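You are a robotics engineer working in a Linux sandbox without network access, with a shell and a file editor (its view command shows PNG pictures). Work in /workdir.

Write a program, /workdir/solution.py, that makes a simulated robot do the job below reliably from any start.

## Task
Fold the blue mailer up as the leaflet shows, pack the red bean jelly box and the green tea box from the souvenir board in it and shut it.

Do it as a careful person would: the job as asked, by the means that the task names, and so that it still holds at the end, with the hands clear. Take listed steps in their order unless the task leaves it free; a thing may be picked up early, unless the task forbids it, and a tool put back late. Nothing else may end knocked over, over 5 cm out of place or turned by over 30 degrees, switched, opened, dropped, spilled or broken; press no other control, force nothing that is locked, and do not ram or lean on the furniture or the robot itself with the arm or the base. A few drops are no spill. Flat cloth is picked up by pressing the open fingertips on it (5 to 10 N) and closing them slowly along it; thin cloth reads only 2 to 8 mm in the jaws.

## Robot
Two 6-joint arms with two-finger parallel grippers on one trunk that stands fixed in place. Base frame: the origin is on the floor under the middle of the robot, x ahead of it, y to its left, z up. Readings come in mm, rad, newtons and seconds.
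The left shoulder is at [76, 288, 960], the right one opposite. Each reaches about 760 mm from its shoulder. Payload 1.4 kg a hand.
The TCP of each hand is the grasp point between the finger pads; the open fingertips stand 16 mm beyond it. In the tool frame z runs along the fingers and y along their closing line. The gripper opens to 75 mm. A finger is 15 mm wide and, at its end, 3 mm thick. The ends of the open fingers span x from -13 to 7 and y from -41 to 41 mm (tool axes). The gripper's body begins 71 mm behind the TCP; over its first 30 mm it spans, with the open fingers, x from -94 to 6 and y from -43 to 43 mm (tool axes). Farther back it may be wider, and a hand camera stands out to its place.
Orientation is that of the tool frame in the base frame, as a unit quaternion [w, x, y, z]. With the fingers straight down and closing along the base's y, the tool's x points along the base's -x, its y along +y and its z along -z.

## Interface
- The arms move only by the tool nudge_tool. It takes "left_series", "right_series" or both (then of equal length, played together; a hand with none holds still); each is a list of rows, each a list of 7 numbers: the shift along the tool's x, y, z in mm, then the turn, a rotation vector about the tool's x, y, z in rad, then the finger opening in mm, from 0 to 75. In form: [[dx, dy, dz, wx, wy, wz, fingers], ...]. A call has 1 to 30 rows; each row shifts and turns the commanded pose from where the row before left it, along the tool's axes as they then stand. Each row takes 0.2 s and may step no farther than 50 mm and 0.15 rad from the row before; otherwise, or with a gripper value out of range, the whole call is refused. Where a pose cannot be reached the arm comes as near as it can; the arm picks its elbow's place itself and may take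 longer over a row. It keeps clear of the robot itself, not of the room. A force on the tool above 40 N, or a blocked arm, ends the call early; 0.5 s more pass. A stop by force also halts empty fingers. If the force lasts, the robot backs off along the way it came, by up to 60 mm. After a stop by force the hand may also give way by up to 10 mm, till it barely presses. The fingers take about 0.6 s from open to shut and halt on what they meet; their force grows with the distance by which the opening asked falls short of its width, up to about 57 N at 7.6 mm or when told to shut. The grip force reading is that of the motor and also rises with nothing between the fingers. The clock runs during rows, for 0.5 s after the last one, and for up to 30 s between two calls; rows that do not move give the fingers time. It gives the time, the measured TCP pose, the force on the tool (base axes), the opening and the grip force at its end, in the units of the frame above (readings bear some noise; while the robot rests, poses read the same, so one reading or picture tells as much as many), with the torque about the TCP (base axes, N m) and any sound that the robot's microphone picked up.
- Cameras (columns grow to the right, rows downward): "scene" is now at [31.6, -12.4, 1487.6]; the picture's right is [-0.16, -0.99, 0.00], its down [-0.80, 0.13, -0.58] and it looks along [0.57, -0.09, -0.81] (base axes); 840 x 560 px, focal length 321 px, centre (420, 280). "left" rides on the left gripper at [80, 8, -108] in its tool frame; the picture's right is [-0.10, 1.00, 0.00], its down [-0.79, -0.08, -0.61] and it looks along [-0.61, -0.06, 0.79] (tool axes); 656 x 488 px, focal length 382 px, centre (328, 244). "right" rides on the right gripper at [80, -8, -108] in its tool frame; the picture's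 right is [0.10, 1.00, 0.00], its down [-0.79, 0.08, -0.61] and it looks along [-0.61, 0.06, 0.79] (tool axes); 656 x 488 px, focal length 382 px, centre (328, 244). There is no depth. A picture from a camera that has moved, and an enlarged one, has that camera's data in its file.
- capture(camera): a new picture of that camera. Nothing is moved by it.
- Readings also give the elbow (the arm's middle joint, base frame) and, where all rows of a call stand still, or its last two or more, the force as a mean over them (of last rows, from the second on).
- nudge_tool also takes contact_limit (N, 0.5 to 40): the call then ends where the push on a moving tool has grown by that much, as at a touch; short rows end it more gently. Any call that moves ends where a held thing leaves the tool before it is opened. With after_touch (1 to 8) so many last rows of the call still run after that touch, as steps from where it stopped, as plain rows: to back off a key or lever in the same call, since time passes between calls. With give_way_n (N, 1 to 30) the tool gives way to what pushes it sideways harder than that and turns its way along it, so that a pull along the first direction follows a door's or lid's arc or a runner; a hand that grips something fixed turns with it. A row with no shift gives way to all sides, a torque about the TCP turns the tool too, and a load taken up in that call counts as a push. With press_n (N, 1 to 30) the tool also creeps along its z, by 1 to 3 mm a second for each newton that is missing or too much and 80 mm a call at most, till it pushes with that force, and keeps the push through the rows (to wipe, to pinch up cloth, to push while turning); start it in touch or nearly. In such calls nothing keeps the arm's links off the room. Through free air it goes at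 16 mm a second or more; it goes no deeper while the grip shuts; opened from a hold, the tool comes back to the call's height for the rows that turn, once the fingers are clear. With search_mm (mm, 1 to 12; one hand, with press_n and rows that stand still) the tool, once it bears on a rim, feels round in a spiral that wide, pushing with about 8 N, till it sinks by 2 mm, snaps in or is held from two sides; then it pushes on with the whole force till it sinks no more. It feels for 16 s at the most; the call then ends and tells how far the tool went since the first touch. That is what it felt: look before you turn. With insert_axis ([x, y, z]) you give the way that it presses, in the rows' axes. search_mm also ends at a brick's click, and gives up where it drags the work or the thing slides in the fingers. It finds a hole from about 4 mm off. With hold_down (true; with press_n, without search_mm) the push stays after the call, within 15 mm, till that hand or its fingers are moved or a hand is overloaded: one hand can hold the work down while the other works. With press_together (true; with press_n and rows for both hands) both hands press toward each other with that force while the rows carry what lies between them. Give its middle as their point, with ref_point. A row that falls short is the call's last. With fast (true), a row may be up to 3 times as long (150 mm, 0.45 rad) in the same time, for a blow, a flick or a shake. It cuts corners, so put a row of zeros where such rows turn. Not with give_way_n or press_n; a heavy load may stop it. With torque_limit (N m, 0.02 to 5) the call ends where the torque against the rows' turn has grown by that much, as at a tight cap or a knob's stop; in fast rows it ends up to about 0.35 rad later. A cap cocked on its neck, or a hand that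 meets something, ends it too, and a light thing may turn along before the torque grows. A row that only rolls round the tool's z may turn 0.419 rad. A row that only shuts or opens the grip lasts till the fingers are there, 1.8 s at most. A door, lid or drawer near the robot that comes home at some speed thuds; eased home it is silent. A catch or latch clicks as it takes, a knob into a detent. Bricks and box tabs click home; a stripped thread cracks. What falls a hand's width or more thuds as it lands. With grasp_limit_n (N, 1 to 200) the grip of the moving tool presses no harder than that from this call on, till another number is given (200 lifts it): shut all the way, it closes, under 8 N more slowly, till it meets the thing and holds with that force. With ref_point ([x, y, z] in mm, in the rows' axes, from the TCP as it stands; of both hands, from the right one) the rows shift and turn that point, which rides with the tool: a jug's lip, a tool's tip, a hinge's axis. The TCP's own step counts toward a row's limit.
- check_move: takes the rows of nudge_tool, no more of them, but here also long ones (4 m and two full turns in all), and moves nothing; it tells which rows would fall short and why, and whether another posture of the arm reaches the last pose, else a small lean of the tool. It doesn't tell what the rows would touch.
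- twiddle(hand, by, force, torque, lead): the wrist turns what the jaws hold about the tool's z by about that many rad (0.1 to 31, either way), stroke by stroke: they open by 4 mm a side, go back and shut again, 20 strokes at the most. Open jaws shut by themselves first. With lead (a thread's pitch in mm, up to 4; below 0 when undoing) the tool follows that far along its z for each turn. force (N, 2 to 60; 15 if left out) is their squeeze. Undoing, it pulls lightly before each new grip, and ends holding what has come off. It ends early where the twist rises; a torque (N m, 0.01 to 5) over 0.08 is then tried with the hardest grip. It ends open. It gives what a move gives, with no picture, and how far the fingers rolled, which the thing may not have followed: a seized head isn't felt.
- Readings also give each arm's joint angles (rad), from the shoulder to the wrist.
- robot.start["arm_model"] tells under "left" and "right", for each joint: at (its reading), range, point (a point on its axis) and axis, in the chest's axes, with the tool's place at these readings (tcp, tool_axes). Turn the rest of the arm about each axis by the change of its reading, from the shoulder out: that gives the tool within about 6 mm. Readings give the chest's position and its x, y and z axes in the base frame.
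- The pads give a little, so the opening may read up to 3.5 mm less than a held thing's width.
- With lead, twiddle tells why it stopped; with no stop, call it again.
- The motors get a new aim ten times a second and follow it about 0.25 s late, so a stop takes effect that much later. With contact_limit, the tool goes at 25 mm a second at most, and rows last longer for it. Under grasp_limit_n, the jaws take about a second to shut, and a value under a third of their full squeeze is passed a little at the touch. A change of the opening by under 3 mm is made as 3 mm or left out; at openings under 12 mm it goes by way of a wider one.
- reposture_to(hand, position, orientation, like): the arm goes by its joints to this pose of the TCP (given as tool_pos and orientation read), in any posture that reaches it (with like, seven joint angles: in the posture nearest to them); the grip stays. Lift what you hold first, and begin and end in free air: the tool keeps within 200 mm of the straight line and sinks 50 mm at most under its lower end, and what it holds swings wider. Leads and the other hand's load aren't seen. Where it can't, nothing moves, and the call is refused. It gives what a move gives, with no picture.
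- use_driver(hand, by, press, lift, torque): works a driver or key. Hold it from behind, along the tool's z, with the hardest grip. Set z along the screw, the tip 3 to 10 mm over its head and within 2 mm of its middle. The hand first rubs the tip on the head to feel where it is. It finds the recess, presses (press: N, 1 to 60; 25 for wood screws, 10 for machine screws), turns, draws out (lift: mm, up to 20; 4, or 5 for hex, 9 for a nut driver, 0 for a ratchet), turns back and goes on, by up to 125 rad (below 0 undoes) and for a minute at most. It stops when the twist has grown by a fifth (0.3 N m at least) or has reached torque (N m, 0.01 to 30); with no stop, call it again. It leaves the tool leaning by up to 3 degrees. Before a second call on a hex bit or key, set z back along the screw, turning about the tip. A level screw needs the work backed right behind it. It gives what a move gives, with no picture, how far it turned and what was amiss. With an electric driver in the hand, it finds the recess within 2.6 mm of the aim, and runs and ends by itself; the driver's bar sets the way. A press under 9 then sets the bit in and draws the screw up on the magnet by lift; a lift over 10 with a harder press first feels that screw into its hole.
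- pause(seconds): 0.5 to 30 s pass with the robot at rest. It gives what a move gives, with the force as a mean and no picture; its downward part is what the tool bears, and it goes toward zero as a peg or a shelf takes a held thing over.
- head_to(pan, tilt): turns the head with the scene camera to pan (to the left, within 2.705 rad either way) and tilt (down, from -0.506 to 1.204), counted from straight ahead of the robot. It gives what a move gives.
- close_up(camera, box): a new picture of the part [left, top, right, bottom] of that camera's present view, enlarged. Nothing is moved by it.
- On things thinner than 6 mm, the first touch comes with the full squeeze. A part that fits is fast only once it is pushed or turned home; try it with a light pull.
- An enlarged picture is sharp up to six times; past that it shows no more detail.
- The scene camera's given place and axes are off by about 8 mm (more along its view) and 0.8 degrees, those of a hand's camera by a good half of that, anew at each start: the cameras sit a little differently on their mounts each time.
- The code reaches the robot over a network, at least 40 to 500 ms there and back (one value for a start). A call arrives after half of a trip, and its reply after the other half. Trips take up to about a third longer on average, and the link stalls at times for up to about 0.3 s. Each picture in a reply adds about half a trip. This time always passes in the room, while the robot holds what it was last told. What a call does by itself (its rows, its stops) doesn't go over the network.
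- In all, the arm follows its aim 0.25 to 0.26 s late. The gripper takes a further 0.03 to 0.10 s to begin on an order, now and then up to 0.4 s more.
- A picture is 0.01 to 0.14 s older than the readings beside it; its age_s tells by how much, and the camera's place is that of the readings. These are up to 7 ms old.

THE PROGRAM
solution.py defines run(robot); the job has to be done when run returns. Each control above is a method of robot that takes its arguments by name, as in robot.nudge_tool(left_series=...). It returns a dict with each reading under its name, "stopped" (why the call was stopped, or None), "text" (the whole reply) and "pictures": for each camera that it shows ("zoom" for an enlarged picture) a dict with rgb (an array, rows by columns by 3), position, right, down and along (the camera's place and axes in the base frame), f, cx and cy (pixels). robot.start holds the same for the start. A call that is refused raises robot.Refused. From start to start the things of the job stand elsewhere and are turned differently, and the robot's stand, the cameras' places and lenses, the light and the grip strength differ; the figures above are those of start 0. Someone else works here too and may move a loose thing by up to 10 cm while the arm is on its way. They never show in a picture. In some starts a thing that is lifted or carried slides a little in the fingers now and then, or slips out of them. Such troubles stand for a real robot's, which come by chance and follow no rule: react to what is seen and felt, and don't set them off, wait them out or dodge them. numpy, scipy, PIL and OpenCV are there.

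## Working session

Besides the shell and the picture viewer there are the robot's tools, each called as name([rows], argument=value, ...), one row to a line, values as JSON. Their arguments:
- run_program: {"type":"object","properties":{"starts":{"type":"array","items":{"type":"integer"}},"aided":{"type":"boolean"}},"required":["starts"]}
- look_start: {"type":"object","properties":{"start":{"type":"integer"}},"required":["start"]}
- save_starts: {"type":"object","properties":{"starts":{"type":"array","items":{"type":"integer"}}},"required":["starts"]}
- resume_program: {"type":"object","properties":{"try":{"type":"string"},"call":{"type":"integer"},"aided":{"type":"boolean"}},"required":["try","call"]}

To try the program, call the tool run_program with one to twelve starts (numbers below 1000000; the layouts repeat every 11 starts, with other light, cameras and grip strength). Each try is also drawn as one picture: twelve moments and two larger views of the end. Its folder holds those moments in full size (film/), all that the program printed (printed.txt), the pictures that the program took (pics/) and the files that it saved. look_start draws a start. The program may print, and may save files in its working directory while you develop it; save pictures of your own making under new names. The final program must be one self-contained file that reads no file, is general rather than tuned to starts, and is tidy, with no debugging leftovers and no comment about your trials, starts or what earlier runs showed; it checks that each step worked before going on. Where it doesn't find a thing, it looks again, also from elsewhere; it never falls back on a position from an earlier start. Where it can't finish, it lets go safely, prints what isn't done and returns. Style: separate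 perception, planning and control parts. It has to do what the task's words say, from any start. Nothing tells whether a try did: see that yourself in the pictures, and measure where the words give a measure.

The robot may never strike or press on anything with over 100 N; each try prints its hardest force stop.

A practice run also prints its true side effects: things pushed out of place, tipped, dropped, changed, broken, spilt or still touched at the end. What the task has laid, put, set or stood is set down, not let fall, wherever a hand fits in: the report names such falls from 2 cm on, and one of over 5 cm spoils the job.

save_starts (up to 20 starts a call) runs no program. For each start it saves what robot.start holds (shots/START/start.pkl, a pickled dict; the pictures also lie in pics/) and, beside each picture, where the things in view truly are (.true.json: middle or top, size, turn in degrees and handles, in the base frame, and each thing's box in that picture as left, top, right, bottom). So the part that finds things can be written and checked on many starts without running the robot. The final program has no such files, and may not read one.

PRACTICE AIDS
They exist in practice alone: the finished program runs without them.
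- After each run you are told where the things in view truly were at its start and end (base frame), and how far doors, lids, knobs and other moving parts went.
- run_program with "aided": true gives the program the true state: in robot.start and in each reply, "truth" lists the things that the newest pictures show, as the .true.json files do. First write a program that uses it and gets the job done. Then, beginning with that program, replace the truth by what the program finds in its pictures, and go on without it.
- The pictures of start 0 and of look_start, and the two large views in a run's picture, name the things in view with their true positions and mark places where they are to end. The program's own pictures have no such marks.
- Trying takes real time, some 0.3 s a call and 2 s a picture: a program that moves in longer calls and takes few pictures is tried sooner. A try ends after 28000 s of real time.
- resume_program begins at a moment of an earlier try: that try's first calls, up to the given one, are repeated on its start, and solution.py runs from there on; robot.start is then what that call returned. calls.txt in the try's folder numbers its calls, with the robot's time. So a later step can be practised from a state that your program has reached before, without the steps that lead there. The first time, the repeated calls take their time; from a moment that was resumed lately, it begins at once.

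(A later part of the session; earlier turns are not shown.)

```bash
cd /workdir && cat src/50_control.py src/60_hands.py src/70_job.py
```

```text
# ---------------------------------------------------------------------------
# Control
# ---------------------------------------------------------------------------
class Drive:
    """Turns aims of one hand into rows, leading each soft joint by its friction and by the wanted push."""

    def __init__(self, arm, reply):
        self.arm = arm
        self.grip = float(np.clip(reply[arm.hand + "_grip_width"], 0, 75))
        self.anchor(reply)

    def anchor(self, reply):
        self.q = self.arm.joints(reply)
        self.command = self.q.copy()
        self.heading = np.zeros(6)
        self.trim = np.zeros(6)
        self.push, self.at = NO_PUSH, TIP

    @property
    def pose(self):
        return self.arm.true_pose(self.q, self.arm.give(self.q, 0))

    def lead(self, q, grip, push, at):
        """The joint command under which the arm comes to q and exerts the push."""
        arm = self.arm
        self.heading = np.clip(self.heading + (q - self.q) / 0.002, -1, 1)
        self.q, self.grip, self.push, self.at = q, grip, push, at
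        return q + (arm.FRICTION + arm.BACKLASH) * self.heading + self.trim + arm.push_torques(q, push, at) / arm.STIFFNESS

    def rows_needed(self, command):
        step = self.arm.read_pose(self.command).inverse() @ self.arm.read_pose(command)
        return max(1, math.ceil(np.linalg.norm(step.p) / 46), math.ceil(np.linalg.norm(to_rotvec(step.R)) / 0.14))

    def rows_to(self, command, count):
        poses = [self.arm.read_pose(q) for q in np.linspace(self.command, command, count + 1)]
        self.command = command
        steps = [a.inverse() @ b for a, b in zip(poses, poses[1:])]
        return [[*step.p, *to_rotvec(step.R), self.grip] for step in steps]


class Body:
    """Moves the arms to true poses and keeps the latest readings."""

    def __init__(self, robot):
        self.robot = robot
        self.reply = robot.start
        self.arms = {hand: Arm(hand) for hand in HANDS}
        self.drives = {hand: Drive(self.arms[hand], robot.start) for hand in HANDS}

    def note(self, reply):
        if "left_joint angles" in reply:
            self.reply = reply
        return reply

    def joints(self, hand):
        return self.arms[hand].joints(self.reply)

    def give(self, hand):
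        q = self.joints(hand)
        return self.arms[hand].give(q, np.tanh((self.drives[hand].command - q) / 0.003))

    def pose(self, hand):
        return self.arms[hand].true_pose(self.joints(hand), self.give(hand))

    def opening(self, hand):
        return self.reply[hand + "_grip_width"]

    def _solve(self, hand, pose):
        q, margin = self.arms[hand].solve(pose)
        if margin < 0.01:
            raise Trouble("a pose is out of the %s arm's reach" % hand)
        return q

    def _track(self, aims, step, by_joints):
        """Per hand, the joint angles, opening and push of each row; the hands pass their aims together."""
        state = {hand: Aim(d.pose, d.grip, d.push, d.at) for hand, d in self.drives.items() if hand in aims}
        track = {hand: [] for hand in aims}
        for k in range(max(map(len, aims.values()))):
            legs = {}
            for hand, old in state.items():
                new = aims[hand][min(k, len(aims[hand]) - 1)]
                state[hand] = Aim(*(a if b is None else b for a, b in zip(old, new)))
                legs[hand] = (old, state[hand])
            ends = {hand: [self.arms[hand].solve(a.pose)[0], self._solve(hand, b.pose)] for hand, (a, b) in legs.items()}
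            count = 1
            for hand, (a, b) in legs.items():
                length = max(np.linalg.norm(b.pose.p - a.pose.p), 300 * np.linalg.norm(to_rotvec(a.pose.R.T @ b.pose.R)))
                if by_joints:
                    way = [self.arms[hand].read_pose(q) for q in np.linspace(*ends[hand], 9)]
                    length = 8 * max(max(np.linalg.norm(u.p - v.p), 300 * np.linalg.norm(to_rotvec(u.R.T @ v.R)))
                                     for u, v in zip(way, way[1:]))
                count = max(count, math.ceil(length / step), math.ceil(np.linalg.norm(np.subtract(b.push, a.push)) / 4))
            for share in np.arange(1, count + 1) / count:
                for hand, (a, b) in legs.items():
                    q0, q1 = ends[hand]
                    q = q0 + (q1 - q0) * share if by_joints else self._solve(hand, a.pose.towards(b.pose, share))
                    track[hand].append((q, b.grip, a.push + np.subtract(b.push, a.push) * share, b.at))
        return track

    def _play(self, track, **options):
        rows = {hand: [] for hand in track}
        for states in zip(*track.values()):
            commands = {hand: self.drives[hand].lead(*state) for hand, state in zip(track, states)}
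            count = max(self.drives[hand].rows_needed(command) for hand, command in commands.items())
            for hand, command in commands.items():
                rows[hand] += self.drives[hand].rows_to(command, count)
        for first in range(0, max(map(len, rows.values())), 30):
            series = {hand + "_series": rows[hand][first:first + 30] for hand in rows}
            reply = self.note(self.robot.nudge_tool(**series, **options))
            short = [key for key in reply if "out of reach" in key]
            if reply["stopped"] or short:
                for hand in track:
                    self.drives[hand].anchor(reply)
                raise Trouble("a move ended early: %s" % (reply["stopped"] or reply[short[0]]))

    def move(self, aims, step=25, wait=0, by_joints=False, **options):
        """Takes each hand through its list of aims, at most `step` mm a row, then rests for `wait` rows."""
        track = self._track(aims, step, by_joints)
        self._play({hand: rows + rows[-1:] * wait for hand, rows in track.items()}, **options)

    def settle(self, *hands):
        """In free air, takes out what the joints still lack."""
        for _ in range(2):
            for hand in hands:
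                drive = self.drives[hand]
                lack = drive.q + drive.arm.BACKLASH * drive.heading - self.joints(hand)
                drive.trim = np.clip(drive.trim + lack, -0.02, 0.02)
            self._play({hand: [(d.q, d.grip, d.push, d.at)] for hand, d in self.drives.items() if hand in hands})




BALL = np.array([0, 0, 12.0])        # middle of the shut fingertips, which poke like a ball of about 4 mm radius
OTHER = dict(zip(HANDS, HANDS[::-1]))


class Hands:
    """Takes the hands to and from their work round what is in the way."""

    def __init__(self, body, room):
        self.body, self.room = body, room

    def solid(self, hand):
        """The other arm as it stands."""
        drive = self.body.drives[OTHER[hand]]
        return arm_solid(drive.arm, [Aim(drive.pose, drive.grip)])

    def travel(self, hand, pose, grip, mailer):
        drive = self.body.drives[hand]
        way = self.room.way(drive.arm, drive.pose, pose, min(grip, drive.grip), mailer.points(), self.solid(hand))
        first = drive.arm.true_pose((drive.q + drive.arm.solve(way[0])[0]) / 2, drive.arm.give(drive.q, 0))
        self.body.move({hand: [Aim(first, None, NO_PUSH)] + [Aim(pose, grip) for pose in way]}, step=35, by_joints=True)

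    def standoff(self, hand, pose, grip, mailer):
        return self.room.standoff(self.body.arms[hand], pose, grip, mailer.points(), self.solid(hand))

    def reach(self, hand, aim, mailer, exactly=False):
        """Comes to an aim; the last bit is straight and slow."""
        off = self.standoff(hand, aim.pose, aim.grip, mailer)
        self.travel(hand, off, aim.grip, mailer)
        if exactly:
            self.body.move({hand: [Aim(aim.pose.shifted(8 * unit(off.p - aim.pose.p)))]}, step=12)
            self.body.settle(hand)
        self.body.move({hand: [aim._replace(push=NO_PUSH), aim]}, step=4 if exactly else 10)

    def leave(self, hand, mailer):
        drive = self.body.drives[hand]
        self.body.move({hand: [Aim(None, None, NO_PUSH), Aim(self.standoff(hand, drive.pose, drive.grip, mailer))]}, step=12)

    def park(self, hand, mailer):
        arm = self.body.arms[hand]
        pose = arm.read_pose(np.array([0.7 * arm.side, 0.1, 1.7, 1.2, 0, 0]))
        if np.linalg.norm(self.body.drives[hand].pose.p - pose.p) > 10:
            self.travel(hand, pose, self.body.drives[hand].grip, mailer)


# ---------------------------------------------------------------------------
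# The job
# ---------------------------------------------------------------------------
def cheapest(plans, what):
    """Of alternatives that each are a tuple of routes, the one that costs least."""
    best = min(plans, key=lambda routes: sum(route.cost for route in routes), default=None)
    if best is None or not all(math.isfinite(route.cost) for route in best):
        raise Trouble("no way was found to " + what)
    return best


class Job:
    def __init__(self, body, mailer):
        self.body, self.mailer = body, mailer
        self.room = Room(mailer.frame.p[2])
        self.hands = Hands(body, self.room)

    def route(self, hand, stops, extra=0.0, solid=NOTHING):
        route = self.room.route(self.body.arms[hand], stops, solid)
        return route._replace(cost=route.cost + extra)

    def with_holder(self, route, stops, spots, until=None, press=15):
        """Adds the other hand, pressing on one of the spots, to a route."""
        if not math.isfinite(route.cost):
            return route, route
        solid = arm_solid(self.body.arms[route.hand], route.aims[:until])
        card = thinned(np.vstack([stop.card for stop in stops[:until]]), 8)
        holds = [self.route(OTHER[route.hand], [Stop(self.mailer.frame([*spot, CARD + 4]), ANY_AXES, card, 0, -Z * press, BALL)],
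                            k, solid) for k, spot in enumerate(spots)]
        return route, min(holds, key=lambda hold: hold.cost)

    def clear(self):
        for hand in HANDS:
            self.hands.park(hand, self.mailer)

    def prise(self, name, places, top):
        """Raises a flat panel: one fingertip presses beside the crease, the other takes the edge, and the hand rolls."""
        m, inset, press = self.mailer, 8, 24
        out = m.heading(name, 0)

        def plan(hand, along, width, flip, lean):
            grip = width + inset
            at = TIP - Y * flip * (grip / 2 + 1.5) + X * FINGER_EDGE * np.sign(lean)
            point = m.around(name, along, -inset - 1.5, 0, -CARD / 2)
            axes = axes_from(-Z, y=out * flip) @ turn(Y, -lean)
            rolls = [-3, 4, *np.linspace(12, top, 6)]
            stops = [Stop(point, (turn(cross(out, Z), roll) @ axes)[None], m.points(without=[name]), grip, -Z * press - out * 8, at)
                     for roll in rolls]
            for count in range(len(stops), 5, -1):
                route = self.route(hand, stops[:count], abs(lean) / 4 + 3 * (len(stops) - count))
                if math.isfinite(route.cost):
                    break
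            return route,

        (route,) = cheapest([plan(hand, along, width, flip, lean) for hand in HANDS for along, width in places
                             for flip in SIDES for lean in (0, 12, -12, 24, -24)], "raise the " + name)
        hand, first = route.hand, route.aims[0]
        outer = first.pose(first.at * [1, -1, 1])
        tipped = first.pose.turned(turn(cross(out, Z), -3), outer)
        light = Aim(tipped.shifted(out * 4), first.grip, -Z * 2, first.at * [1, -1, 1])
        self.hands.reach(hand, light, m, exactly=True)
        self.mark("down", hand, name)
        aims = [aim._replace(pose=aim.pose.shifted(-out * 2)) for aim in route.aims]
        self.body.move({hand: [Aim(tipped.shifted(-out * 2), None, -Z * 2 - out * 2), aims[0]._replace(push=-Z * 2), Aim(None, None, -Z * press), aims[0]]}, step=3)
        self.mark("slid", hand, name)
        shut = first.grip - inset
        self.body.move({hand: [Aim(None, shut)]}, wait=2, grasp_limit_n=6)
        self.mark("grip", hand, name)
        for aim in aims[1:]:
            self.body.move({hand: [aim._replace(grip=shut)]}, step=8)
            self.mark("roll", hand, name)
        last = self.body.drives[hand].pose
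        self.body.move({hand: [Aim(last, 75, NO_PUSH), Aim(last.shifted(Z * 5 - last.R[:, 2] * 10))]}, step=8, grasp_limit_n=200)
        self.mailer = m.bent({name: top * 0.45})
        self.hands.leave(hand, self.mailer)
        self.look()

    def poke_stops(self, name, path):
        """Stops from rows of: place along the crease, radius, the panel's angle, how far under the panel."""
        m = self.mailer
        return [Stop(m.around(name, along, radius, angle, under), ANY_AXES, m.bent({name: angle}).points(), at=BALL)
                for along, radius, angle, under in path]

    def fold_back(self, top):
        m = self.mailer
        now = m.angles["back"]
        low = min(18, 72 * math.tan(math.radians(now)) - 7)
        stops = self.poke_stops("back", [(-150, 75, now, low), (-112, 72, now, low), (-92, 65, 40, 22), (-76, 58, 60, 14),
                                         (-72, 55, 80, 8), (-70, 55, 100, 6), (-60, 55, 122, 6), (-55, 55, 145, 6),
                                         (-55, 55, 156, 6), (-55, 55, top, 6),
                                         (-55, 55, 140, 6), (-55, 55, 115, 6), (-55, 55, 90, 6), (-70, 55, 80, 15),
                                         (-150, 55, 80, 20)])
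        route, hold = cheapest([self.with_holder(self.route("left", stops), stops, [(60, -20), (60, -35), (78, -20), (78, -40)], 8)],
                               "fold the back wall")
        self.hands.reach(hold.hand, hold.aims[0], m)
        self.hands.reach(route.hand, route.aims[0], m)
        for k, aim in enumerate(route.aims[1:], 1):
            if k == 8:
                self.hands.leave(hold.hand, m.bent({"back": 145}))
                self.hands.park(hold.hand, m.bent({"back": 145}))
                self.mark("left alone", route.hand, "back")
            self.body.move({route.hand: [aim]}, step=12)
            self.mark(k, route.hand, "back")
        self.mailer = m.bent({"back": 85})
        self.hands.leave(route.hand, self.mailer)
        self.look()
```

```bash
cd /workdir && cat dev/calx.py dev/dbg.py dev/e10.py dev/e11.py dev/e13.py dev/off.py dev/mk.sh dev/tail.py dev/last.sh dev/mont.py
```

```text
def quat_R(q): return Rotation.from_quat([q[1],q[2],q[3],q[0]]).as_matrix()
def hand_picture(b,hand):
    pic=Picture(cap(b,hand)); read=Frame(b.reply[hand+'_tool_pos'],quat_R(b.reply[hand+'_orientation']))
    pic.mount=read.inverse()@pic.camera; pic.camera=b.arms[hand].true_camera(b.joints(hand),b.give(hand),pic.mount)
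    pic.hide([b.pose(hand)(h) for h in hand_hulls(b.opening(hand))[:9]],10)
    return pic
def park(b,h,grip=75): return Aim(b.arms[h].read_pose(np.array([0.5*b.arms[h].side,0.1,1.7,1.3,0,0])),grip,np.zeros(3))
def survey_poses(arm,M,count=10):
    rng=np.random.default_rng(1); out=[]
    for _ in range(20000):
        R=axes_from([*rng.uniform(-.9,.9,2),-1],x=turn(Z,rng.uniform(0,360))@X); pose=Frame(M([rng.uniform(-220,220),rng.uniform(-120,140),rng.uniform(60,170)]),R)
        q,m=arm.solve(pose)
        if m<0.12 or q[2]>2.45: continue
        d=R@[-.35,0,.93]; c=pose([80,0,-108])
        if d[2]>-.5 or min(pose(h)[:,2].min() for h in hand_hulls(75))<M.p[2]+40: continue
        L=M.local(c+d*(M.p[2]-c[2])/d[2])
        if abs(L[0])<120 and abs(L[1]-20)<90: out.append((q,pose))
        if len(out)>150: break
    chosen=[min(out,key=lambda o:np.linalg.norm(o[0][4:]))]
    while len(chosen)<count: chosen.append(max(out,key=lambda o:min(np.linalg.norm((o[0]-c[0])*[2,2,2,1,1,.6]) for c in chosen)))
    tour=[chosen.pop(0)]
    while chosen: tour.append(chosen.pop(int(np.argmin([np.abs(c[0]-tour[-1][0]).max() for c in chosen]))))
    return [c[1] for c in tour]
def do_calibration(b,M0,spread):
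    S=[]; M=M0
    for h,o in (HANDS,HANDS[::-1]):
        b.move({o:[park(b,o)]},step=35,by_joints=True)
        for k,pose in enumerate(survey_poses(b.arms[h],M)):
            b.move({h:[Aim(pose,75)]},step=35,by_joints=True,wait=1)
            pic=hand_picture(b,h); c0=M.inverse()@pic.camera
            cam,info,share=register_blank(pic,c0,(50,40,30,20,12,8,5,3,3),np.array([8.,15]))
            if share<0.7: print('cal',h[0],k,nudge_between(c0,cam),round(share,2))
            if share>0.5:
                S.append(Sighting(h,b.joints(h),b.give(h),pic.mount,cam,info)); M=calibrate(b.arms,S,M0,spread)
    b.move({'right':[park(b,'right')]},step=35,by_joints=True)
    return M
def start(robot,n):
    b=Body(robot); b.note(robot.start); f=f'/workdir/dev/cal_{n}.pkl'
    if os.path.exists(f):
        for h,e in pickle.load(open(f,'rb')).items(): b.arms[h].errors=e
    else:
        do_calibration(b,true_M(),np.array([.5,.5,.5,.3])); pickle.dump({h:a.errors for h,a in b.arms.items()},open(os.path.basename(f),'wb'))
    return b
def which_start(): return int(os.getcwd().rsplit('start',1)[1].split('_')[0])
import types
class Counted:
    def __init__(s,robot,n=0): s._r=robot; s.n=n; s.start=robot.start; s.Refused=robot.Refused
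    def __getattr__(s,k):
        f=getattr(s._r,k)
        def g(**kw):
            s.n+=1; r=f(**kw); snd=[f"{a}:{v}" for a,v in r.items() if 'sound' in a or 'heard' in a]
            if snd: print('  SOUND',s.n,snd)
            return r
        return g
def _mod():
    m=types.ModuleType(__name__); m.__dict__.update(globals()); sys.modules[__name__]=m
def truth_mailer():
    M=true_M(); t=TRUTH['blue mailer']
    A=[(SHORT[n],TRUTH[n]) for n in FRESH if n in SHORT and PANELS[SHORT[n]].parent=='floor']
    if len(A)>1:
        a=np.array([PANELS[n].hinge for n,_ in A]+[(0,0)]); w=np.array([p['pivot'][:2] for _,p in A]+[t['centre'][:2]])
        za=(a-a.mean(0))@[1,1j]; zw=(w-w.mean(0))@[1,1j]; R=turn(Z,np.degrees(np.angle((zw*za.conj()).sum())))
        M=Frame([*(w.mean(0)-R[:2,:2]@a.mean(0)),M.p[2]],R)
    return Mailer(M,{SHORT[n]:TRUTH[n]['now'] for n in TRUTH if n in SHORT})
LAST={}
def state(tag,extra='',full=False):
    t=TRUTH['blue mailer']; now={SHORT[n]:TRUTH[n]['now'] for n in FRESH if n in SHORT}
    now.update(x=t['centre'][0],y=t['centre'][1],yaw=t['yaw'],tilt=t.get('tilt',0))
    ch={k:v for k,v in now.items() if abs(v-(0 if full else LAST.get(k,0)))>1.4}; LAST.update(ch)
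    print(tag,extra,' '.join(f"{k}={v:.0f}" for k,v in sorted(ch.items())))
def _mark(self,tag,hand=None,name=None,pic=False):
    b=self.body; seen=set()
    for c in ([hand] if hand else [])+['scene']:
        if c=='scene' and any(SHORT.get(n)==name for n in seen) and not pic: break
        snap(b,self.mailer.frame([0,0,60]),190) if c=='scene' and pic else cap(b,c); seen|=set(FRESH)
    FRESH[:]=seen
    state(tag,f"[{self.mailer.frame.local(b.pose(hand)(TIP))} g{b.opening(hand):.0f}/{b.reply[hand+'_grasp_force']:.0f}]" if hand else '')
Job.mark=_mark
def _look(self):
    self.clear(); cap(self.body,'scene'); z=self.mailer.frame.p[2]; m=truth_mailer(); m.frame.p[2]=z; self.mailer=m.moved(m.frame); state('LOOK',full=True)
Job.look=_look
def checkpoint(job,tag):
    _mod(); r=job.body.robot; job.body.robot=None; job.body.reply={k:v for k,v in job.body.reply.items() if k!='pictures'}
    pickle.dump((job,r.n,TRUTH),open(f'ck_{tag}.pkl','wb')); job.body.robot=r; print('CK',tag,r.n)
def resume(robot,run,tag):
    import glob
    _mod(); job,n,T=pickle.load(open(glob.glob(f'/workdir/runs/{run}*/ck_{tag}.pkl')[0],'rb')); TRUTH.update(T); job.body.robot=Counted(robot,n); return job
def begin(robot):
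    b=start(Counted(robot),which_start()); M=true_M(); job=Job(b,Mailer(M))
    b.note(b.robot.head_to(pan=math.atan2(M.p[1],M.p[0]),tilt=1.05))
    b.move({h:[Aim(b.drives[h].pose.shifted(Z*10))] for h in HANDS}); job.look(); return job
# ---- dev helpers
import pickle, sys, os
np.set_printoptions(precision=1, suppress=True, linewidth=200)
TRUTH={}; FRESH=[]; LOG=[]
_note=Body.note
def _n(self,r):
    if r.get('truth'):
        FRESH[:]=[t['name'].replace('blue mailer ','') for t in r['truth']]
        for n,t in zip(FRESH,r['truth']): TRUTH[n]=t
    if 'left_joint angles' in r:
        LOG.append(({h:(d.q.copy(),d.command.copy(),np.array(d.push)) for h,d in self.drives.items()},{k:v for k,v in r.items() if k not in('pictures','text')}))
        pickle.dump(LOG,open('log.pkl','wb'))
    return _note(self,r)
Body.note=_n
SHORT={'front wall':'front','back wall':'back','lid':'lid','tuck flap':'tuck'}
for w,s in (('left','L'),('right','R')):
    SHORT.update({w+' front ear':'fear'+s,w+' back ear':'bear'+s,w+' outer wall':'outer'+s,w+' wall top':'top'+s,w+' inner wall':'inner'+s,w+' lid wing':'wing'+s})
def true_M():
    t=TRUTH['blue mailer']; return Frame(np.array(t['centre'])-[0,0,1.5],turn(Z,t['yaw']))
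def angles(tag=''):
    t=TRUTH['blue mailer']
    print(tag,' '.join(f"{SHORT[n]}={TRUTH[n]['now']:.0f}" for n in sorted(FRESH) if n in SHORT and abs(TRUTH[n]['now'])>0.5),'| M',t['centre'],t['yaw'],t.get('tilt'))
def show(b,tag,M,*hs,at=(0,0,16)):
    for h in hs:
        P=b.pose(h); D=b.drives[h].pose
        print(f"{tag} {h[0]} tip={M.local(P(at))} err={M.local(P(at))-M.local(D(at))} r={np.degrees(to_rotvec(P.R@D.R.T))@M.R} F={np.array(b.reply[h+'_force'])@M.R} g={b.opening(h)}")
def cap(b,cam): return b.note(b.robot.capture(camera=cam))['pictures'][cam]
def snap(b,P,half=150,cam='scene'):
    if cam!='scene' or not hasattr(b,'sc'): b.sc=cap(b,cam)
    c=b.sc; D=np.asarray(P)-np.array(c['position']); z=D@np.array(c['along']); u=c['cx']+c['f']*(D@np.array(c['right']))/z; v=c['cy']+c['f']*(D@np.array(c['down']))/z
    h=c['f']*half/z; H,Wd=c['rgb'].shape[:2]
    return b.note(b.robot.close_up(camera=cam,box=[int(x) for x in (max(0,u-h*Wd/H),max(0,v-h),min(Wd,u+h*Wd/H),min(H,v+h))]))['pictures']['zoom']
def edge_roll(b,h,M,hinge,out,L,d,xdir,top,name,gap=3,press=22,N=12):
    out=M.R@np.array(out,float); P=M([*hinge,CARD])-out*d; xd=M.R@np.array(xdir,float)
    R=lambda t: axes_from(out*math.sin(math.radians(t))-Z*math.cos(math.radians(t)),x=xd)
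    sg=-np.sign(R(0)[:,1]@out); at=lambda g:np.array([0,sg*(g/2+1.5),16])
    def rep(tag):
        cap(b,h); g=b.opening(h); T=b.pose(h); A=M.local(T([0,sg*g/2,16])); B=M.local(T([0,-sg*g/2,16])); o=M.R.T@out; H=np.array([*hinge,0])
        print(f"{tag} in {(A-H)@o:.1f},{A[2]:.1f} out {(B-H)@o:.1f},{B[2]:.1f} g={g}/{b.reply[h+'_grasp_force']} Fz={b.reply[h+'_force'][2]}",[TRUTH[n]['now'] for n in name])
    g0=min(75,L+gap+d+0.5); P0=P+out*(L+gap+d-g0-1.5)
    b.move({h:[Aim(placed(P0+Z*50,R(-2),at(g0)),g0,NO_PUSH)]},by_joints=True)
    b.move({h:[Aim(placed(P0+Z*7,R(-2),at(g0)))]},step=12); b.settle(h)
    b.move({h:[Aim(placed(P0,R(-2.3),at(g0)),g0,-Z*2,at(g0)),Aim(None,g0,-Z*press)]},step=3,wait=1)
    g=L+d-2
    b.move({h:[Aim(placed(P-out*1.5,R(-2.3),at(g+2)),g)]},wait=2)
    b.move({h:[Aim(None,0)]},wait=2,grasp_limit_n=N)
    for t in (-1.8,-1.2):
        b.move({h:[Aim(placed(P-out*1.5,R(t),at(b.opening(h))),0)]},wait=3); pass
    t=-2
    while t<top:
        t=min(top,t+(4 if t<20 else 12)); g=b.opening(h); pose=placed(P-out*1.5,R(t),at(g))
        if b.arms[h].solve(pose)[1]<0.06: break
        b.move({h:[Aim(pose,0)]},step=6); cap(b,h)
        if b.opening(h)<L-8: break
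    T=b.drives[h].pose
    b.move({h:[Aim(T,75,NO_PUSH)]},grasp_limit_n=200)
    b.move({h:[Aim(T.shifted(-T.R[:,2]*15+Z*10)),Aim(Frame(T.p+Z*80,R(35)))]},step=10); rep('rel')

def pinch_turn(b,h,M,hinge,out,xdir,a0,a1,name,deep=20,press=6,hold=0):
    out=M.R@np.array(out,float); P=M([*hinge,1.5]); xd=M.R@np.array(xdir,float)
    u=lambda a: out*math.cos(math.radians(a))+Z*math.sin(math.radians(a))
    T=lambda a,r: placed(P+u(a)*r,axes_from(-u(a),x=xd),TIP)
    S=lambda r: placed(P+u(a0)*r,T(max(a0,33),r).R,TIP)
    b.move({h:[Aim(S(85).shifted(Z*20),20,NO_PUSH,TIP)]},by_joints=True); b.move({h:[Aim(S(80)),Aim(S(deep))]},step=12)
    b.move({h:[Aim(None,0)]},wait=2,grasp_limit_n=200)
    b.move({h:[Aim(T(a,deep),0,-Z*press) for a in np.linspace(a0,a1,8)]},step=20,wait=2); cap(b,h); got=[TRUTH[n]['now'] for n in name]; tl=TRUTH['blue mailer'].get('tilt')
    if hold: b.note(b.robot.pause(seconds=hold))
    b.move({h:[Aim(T(a1-10,deep+10),75,NO_PUSH)]},wait=2); cap(b,h); r0=[TRUTH[n]['now'] for n in name]
    b.move({h:[Aim(T(a1-30,deep+15)),Aim(T(a1-30,90))]},wait=2); cap(b,h); r=[TRUTH[n]['now'] for n in name]
    print('turn',a0,a1,'got',got,'tilt',tl,'open',r0,'rest',r); return TRUTH[name[0]]['now']
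def run(robot):
    b=start(robot,which_start()); M=true_M()
    N=['left inner wall','left wall top','left outer wall']
    edge_roll(b,'left',M,(-164.9,10),(-1,0,0),63.6,4,(0,-1,0),50,N)
    a=TRUTH[N[0]]['now']
    for a1 in (75,90,105,120,135,143):
        try: a=pinch_turn(b,'left',true_M(),(-164.9,25),(-1,0,0),(0,-1,0),a,a1,N,deep=40)
        except Trouble as e: print(a1,e); break
def edge_roll(b,h,M,hinge,out,L,d,xdir,top,name,gap=3,press=22,N=12):
    out=M.R@np.array(out,float); P=M([*hinge,CARD])-out*d; xd=M.R@np.array(xdir,float)
    R=lambda t: axes_from(out*math.sin(math.radians(t))-Z*math.cos(math.radians(t)),x=xd)
    sg=-np.sign(R(0)[:,1]@out); at=lambda g:np.array([0,sg*(g/2+1.5),16])
    def rep(tag):
        cap(b,h); g=b.opening(h); T=b.pose(h); A=M.local(T([0,sg*g/2,16])); B=M.local(T([0,-sg*g/2,16])); o=M.R.T@out; H=np.array([*hinge,0])
        print(f"{tag} in {(A-H)@o:.1f},{A[2]:.1f} out {(B-H)@o:.1f},{B[2]:.1f} g={g}/{b.reply[h+'_grasp_force']} Fz={b.reply[h+'_force'][2]}",[TRUTH[n]['now'] for n in name])
    g0=min(75,L+gap+d+0.5); P0=P+out*(L+gap+d-g0-1.5)
    b.move({h:[Aim(placed(P0+Z*50,R(-2),at(g0)),g0,NO_PUSH)]},by_joints=True)
    b.move({h:[Aim(placed(P0+Z*7,R(-2),at(g0)))]},step=12); b.settle(h)
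    b.move({h:[Aim(placed(P0,R(-2.3),at(g0)),g0,-Z*2,at(g0)),Aim(None,g0,-Z*press)]},step=3,wait=1)
    g=L+d-2
    b.move({h:[Aim(placed(P-out*1.5,R(-2.3),at(g+2)),g)]},wait=2)
    b.move({h:[Aim(None,0)]},wait=2,grasp_limit_n=N)
    for t in (-1.8,-1.2):
        b.move({h:[Aim(placed(P-out*1.5,R(t),at(b.opening(h))),0)]},wait=3); pass
    t=-2
    while t<top:
        t=min(top,t+(4 if t<20 else 12)); g=b.opening(h); pose=placed(P-out*1.5,R(t),at(g))
        if b.arms[h].solve(pose)[1]<0.06: break
        b.move({h:[Aim(pose,0)]},step=6); cap(b,h)
        if b.opening(h)<L-8: break
    T=b.drives[h].pose
    b.move({h:[Aim(T,75,NO_PUSH)]},grasp_limit_n=200)
    b.move({h:[Aim(T.shifted(-T.R[:,2]*15+Z*10)),Aim(Frame(T.p+Z*80,R(35)))]},step=10); rep('rel')

def pinch_turn(b,h,M,hinge,out,xdir,a0,a1,name,deep=20,press=6,hold=0):
    out=M.R@np.array(out,float); P=M([*hinge,1.5]); xd=M.R@np.array(xdir,float)
    u=lambda a: out*math.cos(math.radians(a))+Z*math.sin(math.radians(a))
    T=lambda a,r: placed(P+u(a)*r,axes_from(-u(a),x=xd),TIP)
    S=lambda r: placed(P+u(a0)*r,T(max(a0,33),r).R,TIP)
    b.move({h:[Aim(S(85).shifted(Z*20),20,NO_PUSH,TIP)]},by_joints=True); b.move({h:[Aim(S(80)),Aim(S(deep))]},step=12)
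    b.move({h:[Aim(None,0)]},wait=2,grasp_limit_n=200)
    b.move({h:[Aim(T(a,deep),0,-Z*press) for a in np.linspace(a0,a1,8)]},step=20,wait=2); cap(b,h); got=[TRUTH[n]['now'] for n in name]; tl=TRUTH['blue mailer'].get('tilt')
    if hold: b.note(b.robot.pause(seconds=hold))
    b.move({h:[Aim(T(a1-10,deep+10),75,NO_PUSH)]},wait=2); cap(b,h); r0=[TRUTH[n]['now'] for n in name]
    b.move({h:[Aim(T(a1-30,deep+15)),Aim(T(a1-30,90))]},wait=2); cap(b,h); r=[TRUTH[n]['now'] for n in name]
    print('turn',a0,a1,'got',got,'tilt',tl,'open',r0,'rest',r); return TRUTH[name[0]]['now']
def allang(b,tag):
    cap(b,'scene'); t=TRUTH['blue mailer']
    print(tag,' '.join(f"{SHORT[n]}={TRUTH[n]['now']:.1f}" for n in sorted(FRESH) if n in SHORT and abs(TRUTH[n]['now'])>0.15),'| M',t['centre'],t['yaw'],t.get('tilt'),'F',b.reply['left_force'])
def run(robot):
    b=start(robot,which_start()); M=true_M(); h='left'
    b.note(robot.head_to(pan=0.3,tilt=1.05))
    N=['left inner wall','left wall top','left outer wall']
    edge_roll(b,'left',M,(-164.9,10),(-1,0,0),63.6,4,(0,-1,0),50,N)
    a0=TRUTH[N[0]]['now']; M=true_M()
    out=-M.R[:,0]; P=M([-164.9,25,1.5]); xd=-M.R[:,1]
    u=lambda a: out*math.cos(math.radians(a))+Z*math.sin(math.radians(a))
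    S=lambda r,a=33,P=P: placed(P+u(a+a0-33)*r,axes_from(-u(a),x=xd),TIP)
    b.move({h:[Aim(S(85).shifted(Z*20),20,NO_PUSH,TIP)]},by_joints=True); b.move({h:[Aim(S(80)),Aim(S(40))]},step=12)
    b.move({h:[Aim(None,0)]},wait=2,grasp_limit_n=200); allang(b,'pinched')
    for z,a in ((20,33),(50,40),(90,50),(50,40),(0,33)):
        b.move({h:[Aim(S(40,a,P+Z*z-out*z*0.15))]},step=8,wait=2); allang(b,z)
        if z==90: snap(b,M([0,0,30]),280)
    b.move({h:[Aim(None,20)]},wait=2); b.move({h:[Aim(S(85))]}); allang(b,'end')
def run(robot):
    job=begin(robot)
    job.prise('front',[(-60,65.5),(-30,65.5),(30,65.5)],45)
    job.prise('back',[(-106,62.3)],60); checkpoint(job,'prised')
    if job.mailer.angles['back']>12: job.fold_back(165); checkpoint(job,'back')
import glob,time,pickle
for f in sorted(glob.glob('/workdir/src/[1-9]*.py')): exec(compile(open(f).read(),f,'exec'))
np.set_printoptions(precision=1, suppress=True, linewidth=200)
ARMS={h:Arm(h) for h in HANDS}
def desc(r,m):
    if not np.isfinite(r.cost): return f"{r.hand[0]} inf@{len(r.aims)}"
    def one(a):
        z=-a.pose.R[:,2]@m.frame.R; x=a.pose.R[:,0]@m.frame.R
        return f"{math.degrees(math.acos(min(1,z[2]))):.0f}@{math.degrees(math.atan2(z[1],z[0])):.0f}/{math.degrees(math.atan2(x[1],x[0])):.0f}"
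    o=[one(a) for a in r.aims]
    return f"{r.hand[0]} {r.cost:.1f} "+' '.join(x if i==0 or x!=o[i-1] else '.' for i,x in enumerate(o))
#!/bin/bash
cd /workdir; cat src/[1-9]*.py dev/dbg.py dev/calx.py "$@" dev/tail.py > solution.py; python -m py_compile solution.py

_run=run
def run(robot):
    import traceback
    try: _run(robot)
    except Exception as e:
        print('EXC',repr(e)[:300],[(f.name,f.lineno) for f in traceback.extract_tb(e.__traceback__)][1:])
#!/bin/bash
# montage of the last run's pictures: last.sh cols width pattern
cd /workdir; R=$(ls -d runs/* | sort -V | tail -1); python3 dev/mont.py ${1:-2} ${2:-700} $(ls $R/pics/*.png | grep -v 000_ | grep -E "${3:-zoom}" | tail -${4:-12})
import sys, numpy as np, glob
from PIL import Image, ImageDraw
def mont(files,out,cols=2,w=840):
    ims=[]
    for f in files:
        im=Image.open(f).convert('RGB'); im.thumbnail((w,int(w*0.7))) if im.width>w or im.height>w*0.7 else None
        t=Image.new('RGB',(w,int(w*0.68))); t.paste(im,(0,0)); ImageDraw.Draw(t).text((3,3),f.split('/')[-1],fill=(255,255,0)); ims.append(np.array(t))
    while len(ims)%cols: ims.append(ims[0]*0)
    Image.fromarray(np.vstack([np.hstack(ims[i:i+cols]) for i in range(0,len(ims),cols)])).save(out)
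if __name__=='__main__':
    mont(sys.argv[3:],'/workdir/tmp/m.png',int(sys.argv[1]),int(sys.argv[2]))
```

View /workdir/start0/pics/000_scene.png

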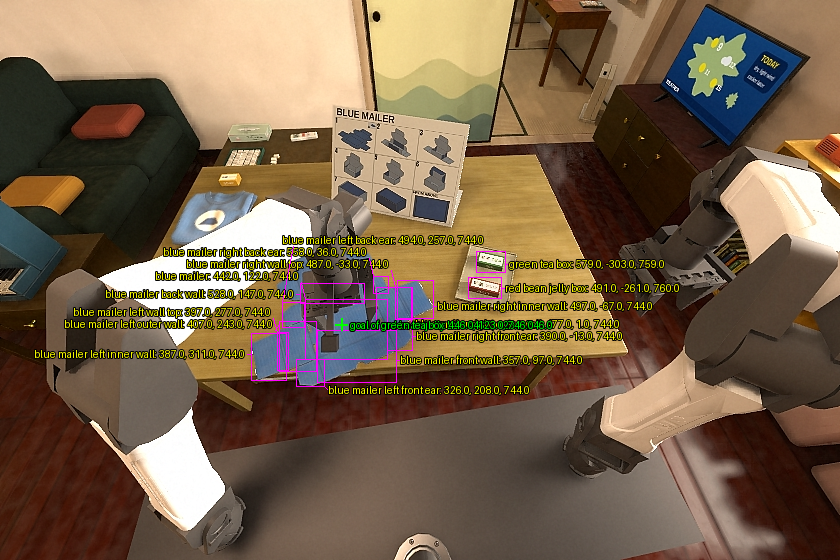

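```bash
cd /workdir && ls start0/pics shots/1 shots/1/pics runs/028_start1 runs/028_start1/pics | head -100; cat shots/1/pics/*scene*.true.json | head -c 5000
```

```text
runs/028_start1:
calls.txt
ck_prised.pkl
film
film.png
log.pkl
pics
printed.txt
solution.py

runs/028_start1/pics:
000_left.json
000_left.png
000_right.json
000_right.png
000_scene.json
000_scene.png
006_scene.json
006_scene.png
013_left.json
013_left.png
016_left.json
016_left.png
018_left.json
018_left.png
020_left.json
020_left.png
023_left.json
023_left.png
025_left.json
025_left.png
027_left.json
027_left.png
030_left.json
030_left.png
032_left.json
032_left.png
034_left.json
034_left.png
040_scene.json
040_scene.png
047_left.json
047_left.png
050_left.json
050_left.png
052_left.json
052_left.png
054_left.json
054_left.png
057_left.json
057_left.png
059_left.json
059_left.png
062_left.json
062_left.png
064_left.json
064_left.png
066_left.json
066_left.png
069_left.json
069_left.png
074_scene.json
074_scene.png

shots/1:
pics
start.pkl

shots/1/pics:
000_left.json
000_left.png
000_left.true.json
000_right.json
000_right.png
000_right.true.json
000_scene.json
000_scene.png
000_scene.true.json

start0/pics:
000_left.json
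000_left.png
000_right.json
000_right.png
000_scene.json
000_scene.png
{"time_s": 0.0, "things": [{"name": "blue mailer", "centre": [415.0, 178.0, 748.0], "size": [186.0, 113.0, 3.0], "yaw": -67.0, "tilt": 0, "foot_top_z": [746.0, 749.0], "box": [304, 286, 394, 353]}, {"name": "red bean jelly box", "centre": [588.0, -74.0, 762.0], "size": [88.0, 35.0, 20.0], "yaw": -170.0, "tilt": 0, "foot_top_z": [752.0, 772.0], "box": [445, 241, 465, 274]}, {"name": "blue mailer inside", "top": [418.0, 179.0, 749.0], "size": [142.0, 86.0], "yaw": -67.0}, {"name": "green tea box", "centre": [604.0, -161.0, 762.0], "size": [79.0, 44.0, 20.0], "yaw": -170.0, "tilt": 0, "foot_top_z": [752.0, 772.0], "box": [476, 238, 501, 268]}, {"name": "blue mailer left front ear", "centre": [289.0, 249.0, 748.0], "handles": [[285.0, 268.0, 748.0]], "moves": "turns", "axis": [0.92, 0.4, 0.0], "pivot": [297.0, 225.0, 748.0], "now": -0.0, "shut_open": [90.0, 0.0], "box": [293, 354, 322, 383]}, {"name": "blue mailer left outer wall", "centre": [365.0, 294.0, 748.0], "moves": "turns", "axis": [0.92, 0.4, 0.0], "pivot": [378.0, 264.0, 748.0], "now": -0.0, "shut_open": [90.0, 0.0], "box": [276, 311, 314, 365]}, {"name": "blue mailer front wall", "centre": [333.0, 143.0, 748.0], "moves": "turns", "axis": [-0.4, 0.92, 0.0], "pivot": [363.0, 155.0, 748.0], "now": 0.0, "shut_open": [90.0, 0.0], "box": [316, 325, 403, 380]}, {"name": "blue mailer left wall top", "centre": [351.0, 326.0, 748.0], "moves": "turns", "axis": [0.92, 0.4, 0.0], "pivot": [352.0, 323.0, 748.0], "now": 0.0, "shut_open": [90.0, 0.0], "box": [273, 321, 284, 364]}, {"name": "blue mailer left inner wall", "centre": [337.0, 359.0, 748.0], "handles": [[327.0, 381.0, 748.0]], "moves": "turns", "axis": [0.92, 0.4, 0.0], "pivot": [349.0, 329.0, 748.0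], "now": 0.0, "shut_open": [90.0, 0.0], "box": [245, 322, 281, 373]}, {"name": "blue mailer left back ear", "centre": [450.0, 318.0, 748.0], "handles": [[438.0, 335.0, 748.0]], "moves": "turns", "axis": [0.92, 0.4, 0.0], "pivot": [461.0, 296.0, 748.0], "now": 0.0, "shut_open": [90.0, 0.0], "box": [279, 290, 305, 317]}, {"name": "blue mailer back wall", "centre": [497.0, 213.0, 748.0], "moves": "turns", "axis": [0.4, -0.92, 0.0], "pivot": [467.0, 200.0, 748.0], "now": -0.0, "shut_open": [90.0, 0.0], "box": [299, 267, 378, 310]}, {"name": "blue mailer right front ear", "centre": [380.0, 38.0, 748.0], "handles": [[391.0, 21.0, 748.0]], "moves": "turns", "axis": [-0.92, -0.4, 0.0], "pivot": [368.0, 60.0, 748.0], "now": -0.0, "shut_open": [90.0, 0.0], "box": [394, 319, 422, 348]}, {"name": "blue mailer right outer wall", "centre": [465.0, 62.0, 748.0], "moves": "turns", "axis": [-0.92, -0.4, 0.0], "pivot": [452.0, 92.0, 748.0], "now": -0.0, "shut_open": [90.0, 0.0], "box": [379, 277, 421, 325]}, {"name": "blue mailer left lid wing", "centre": [535.0, 345.0, 748.0], "handles": [[536.0, 372.0, 748.0]], "moves": "turns", "axis": [0.92, 0.4, 0.0], "pivot": [543.0, 323.0, 748.0], "now": 0.0, "shut_open": [90.0, 0.0], "box": [282, 282, 303, 288]}, {"name": "blue mailer right back ear", "centre": [541.0, 107.0, 748.0], "handles": [[545.0, 88.0, 748.0]], "moves": "turns", "axis": [-0.92, -0.4, 0.0], "pivot": [533.0, 131.0, 748.0], "now": 0.0, "shut_open": [90.0, 0.0], "box": [370, 265, 396, 285]}, {"name": "blue mailer right wall top", "centre": [479.0, 29.0, 748.0], "moves": "turns", "axis": [-0.92, -0.4, 0.0], "pivot": [478.0, 33.0, 748.0], "now": 0.0, "shut_open": [90.0, 0.0], "box": [404, 278, 422, 314]}]}
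```

```bash
cd /workdir && for r in 026 027 028; do echo == $r; grep -n "grasp_limit_n=\|inset, press" runs/${r}_start1/solution.py | cut -c1-170; head -c 1700 runs/${r}_start1/printed.txt; done
```

```text
== 026
897:        m, inset, press = self.mailer, 8, 22
926:        self.body.move({hand: [Aim(None, shut)]}, wait=2, grasp_limit_n=6)
932:        self.body.move({hand: [Aim(last, 75, NO_PUSH), Aim(last.shifted(Z * 5 - last.R[:, 2] * 10))]}, step=8, grasp_limit_n=200)
LOOK  x=415 y=178 yaw=-67
down [[-61.3 -90.2  -0.1] g75/0] 
slid [[-57.7 -87.6  -1.8] g75/0] 
grip [[-57.9 -87.3  -1.7] g74/9] 
roll [[-58.  -86.8   2.5] g70/9] front=6
roll [[-58.6 -85.7   7.7] g70/6] front=16
roll [[-58.6 -84.4  11.9] g69/4] front=23
roll [[-58.9 -81.7  15.3] g66/0] front=6
roll [[-58.4 -79.6  19.1] g66/0] 
roll [[-59.3 -76.9  21.8] g66/0] 
roll [[-59.2 -73.7  25. ] g66/0] 
LOOK  front=6 x=414 y=178 yaw=-67
down [[-104.9   86.6    2.6] g70/0] 
slid [[-105.8   84.8   -1.7] g70/0] 
grip [[-105.5   84.6   -1.6] g68/10] 
roll [[-105.5   84.4    2.3] g68/8] back=7 bearL=3
roll [[-106.5   80.7    7. ] g63/0] back=0 bearL=0
roll [[-106.6   78.7   12.6] g63/0] 
roll [[-106.8   75.7   17.3] g62/0] 
roll [[-105.5   70.6   21.2] g62/0] 
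roll [[-106.3   66.2   24.7] g62/0] 
roll [[-106.4   61.3   27.9] g62/0] 
LOOK  front=6 x=412 y=179 yaw=-66
CK prised 61
== 027
897:        m, inset, press = self.mailer, 8, 22
926:        self.body.move({hand: [Aim(None, shut)]}, wait=2, grasp_limit_n=6)
932:        self.body.move({hand: [Aim(last, 75, NO_PUSH), Aim(last.shifted(Z * 5 - last.R[:, 2] * 10))]}, step=8, grasp_limit_n=200)
LOOK  x=415 y=178 yaw=-67
slid [[-105.7   85.3   -2. ] g70/0] 
grip [[-106.    84.7   -1.6] g68/4] 
roll [[-105.7   84.6    0.6] g65/8] back=4 bearL=3
roll [[-105.4   83.6    2.5] g63/0] back=0 bearL=1
roll [[-105.    83.     4.5] g63/0] 
roll [[-104.7   82.6    6.3] g63/0] 
LOOK  x=413 y=177 yaw=-66
== 028
897:        m, inset, press = self.mailer, 8, 24
926:        self.body.move({hand: [Aim(None, shut)]}, wait=2, grasp_limit_n=6)
932:        self.body.move({hand: [Aim(last, 75, NO_PUSH), Aim(last.shifted(Z * 5 - last.R[:, 2] * 10))]}, step=8, grasp_limit_n=200)
LOOK  x=415 y=178 yaw=-67
down [[-60.8 -88.6   1.1] g75/0] 
slid [[-57.1 -85.4  -1. ] g75/0] 
grip [[-57.2 -86.6  -0.7] g72/18] x=413
roll [[-58.  -85.4   3.4] g72/3] front=8
roll [[-58.  -81.8   8.1] g66/0] front=0
roll [[-58.7 -80.   11.4] g66/0] 
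roll [[-59.1 -78.2  15.1] g66/0] 
roll [[-58.9 -75.7  18.7] g65/0] 
roll [[-58.9 -73.5  21.3] g65/0] 
roll [[-58.9 -70.7  23.9] g65/0] 
LOOK  x=413 y=177 yaw=-67
down [[-105.8   87.9    3. ] g70/0] 
slid [[-108.9   78.3   -3.9] g70/0] 
grip [[-108.2   78.    -4.1] g69/6] 
roll [[-109.2   77.7   -0.1] g69/6] back=7 bearL=3
roll [[-109.    76.1    4.5] g68/3] back=15 bearL=10
roll [[-109.3   70.9    9. ] g62/0] back=2 bearL=-0
roll [[-109.6   67.8   13.4] g62/0] 
roll [[-108.5   64.7   18. ] g61/0] 
roll [[-107.8   61.5   21.9] g61/0] 
roll [[-107.9   57.2   25.6] g61/0] 
LOOK  back=2 tilt=2 x=412 y=178 yaw=-66
CK prised 61
```

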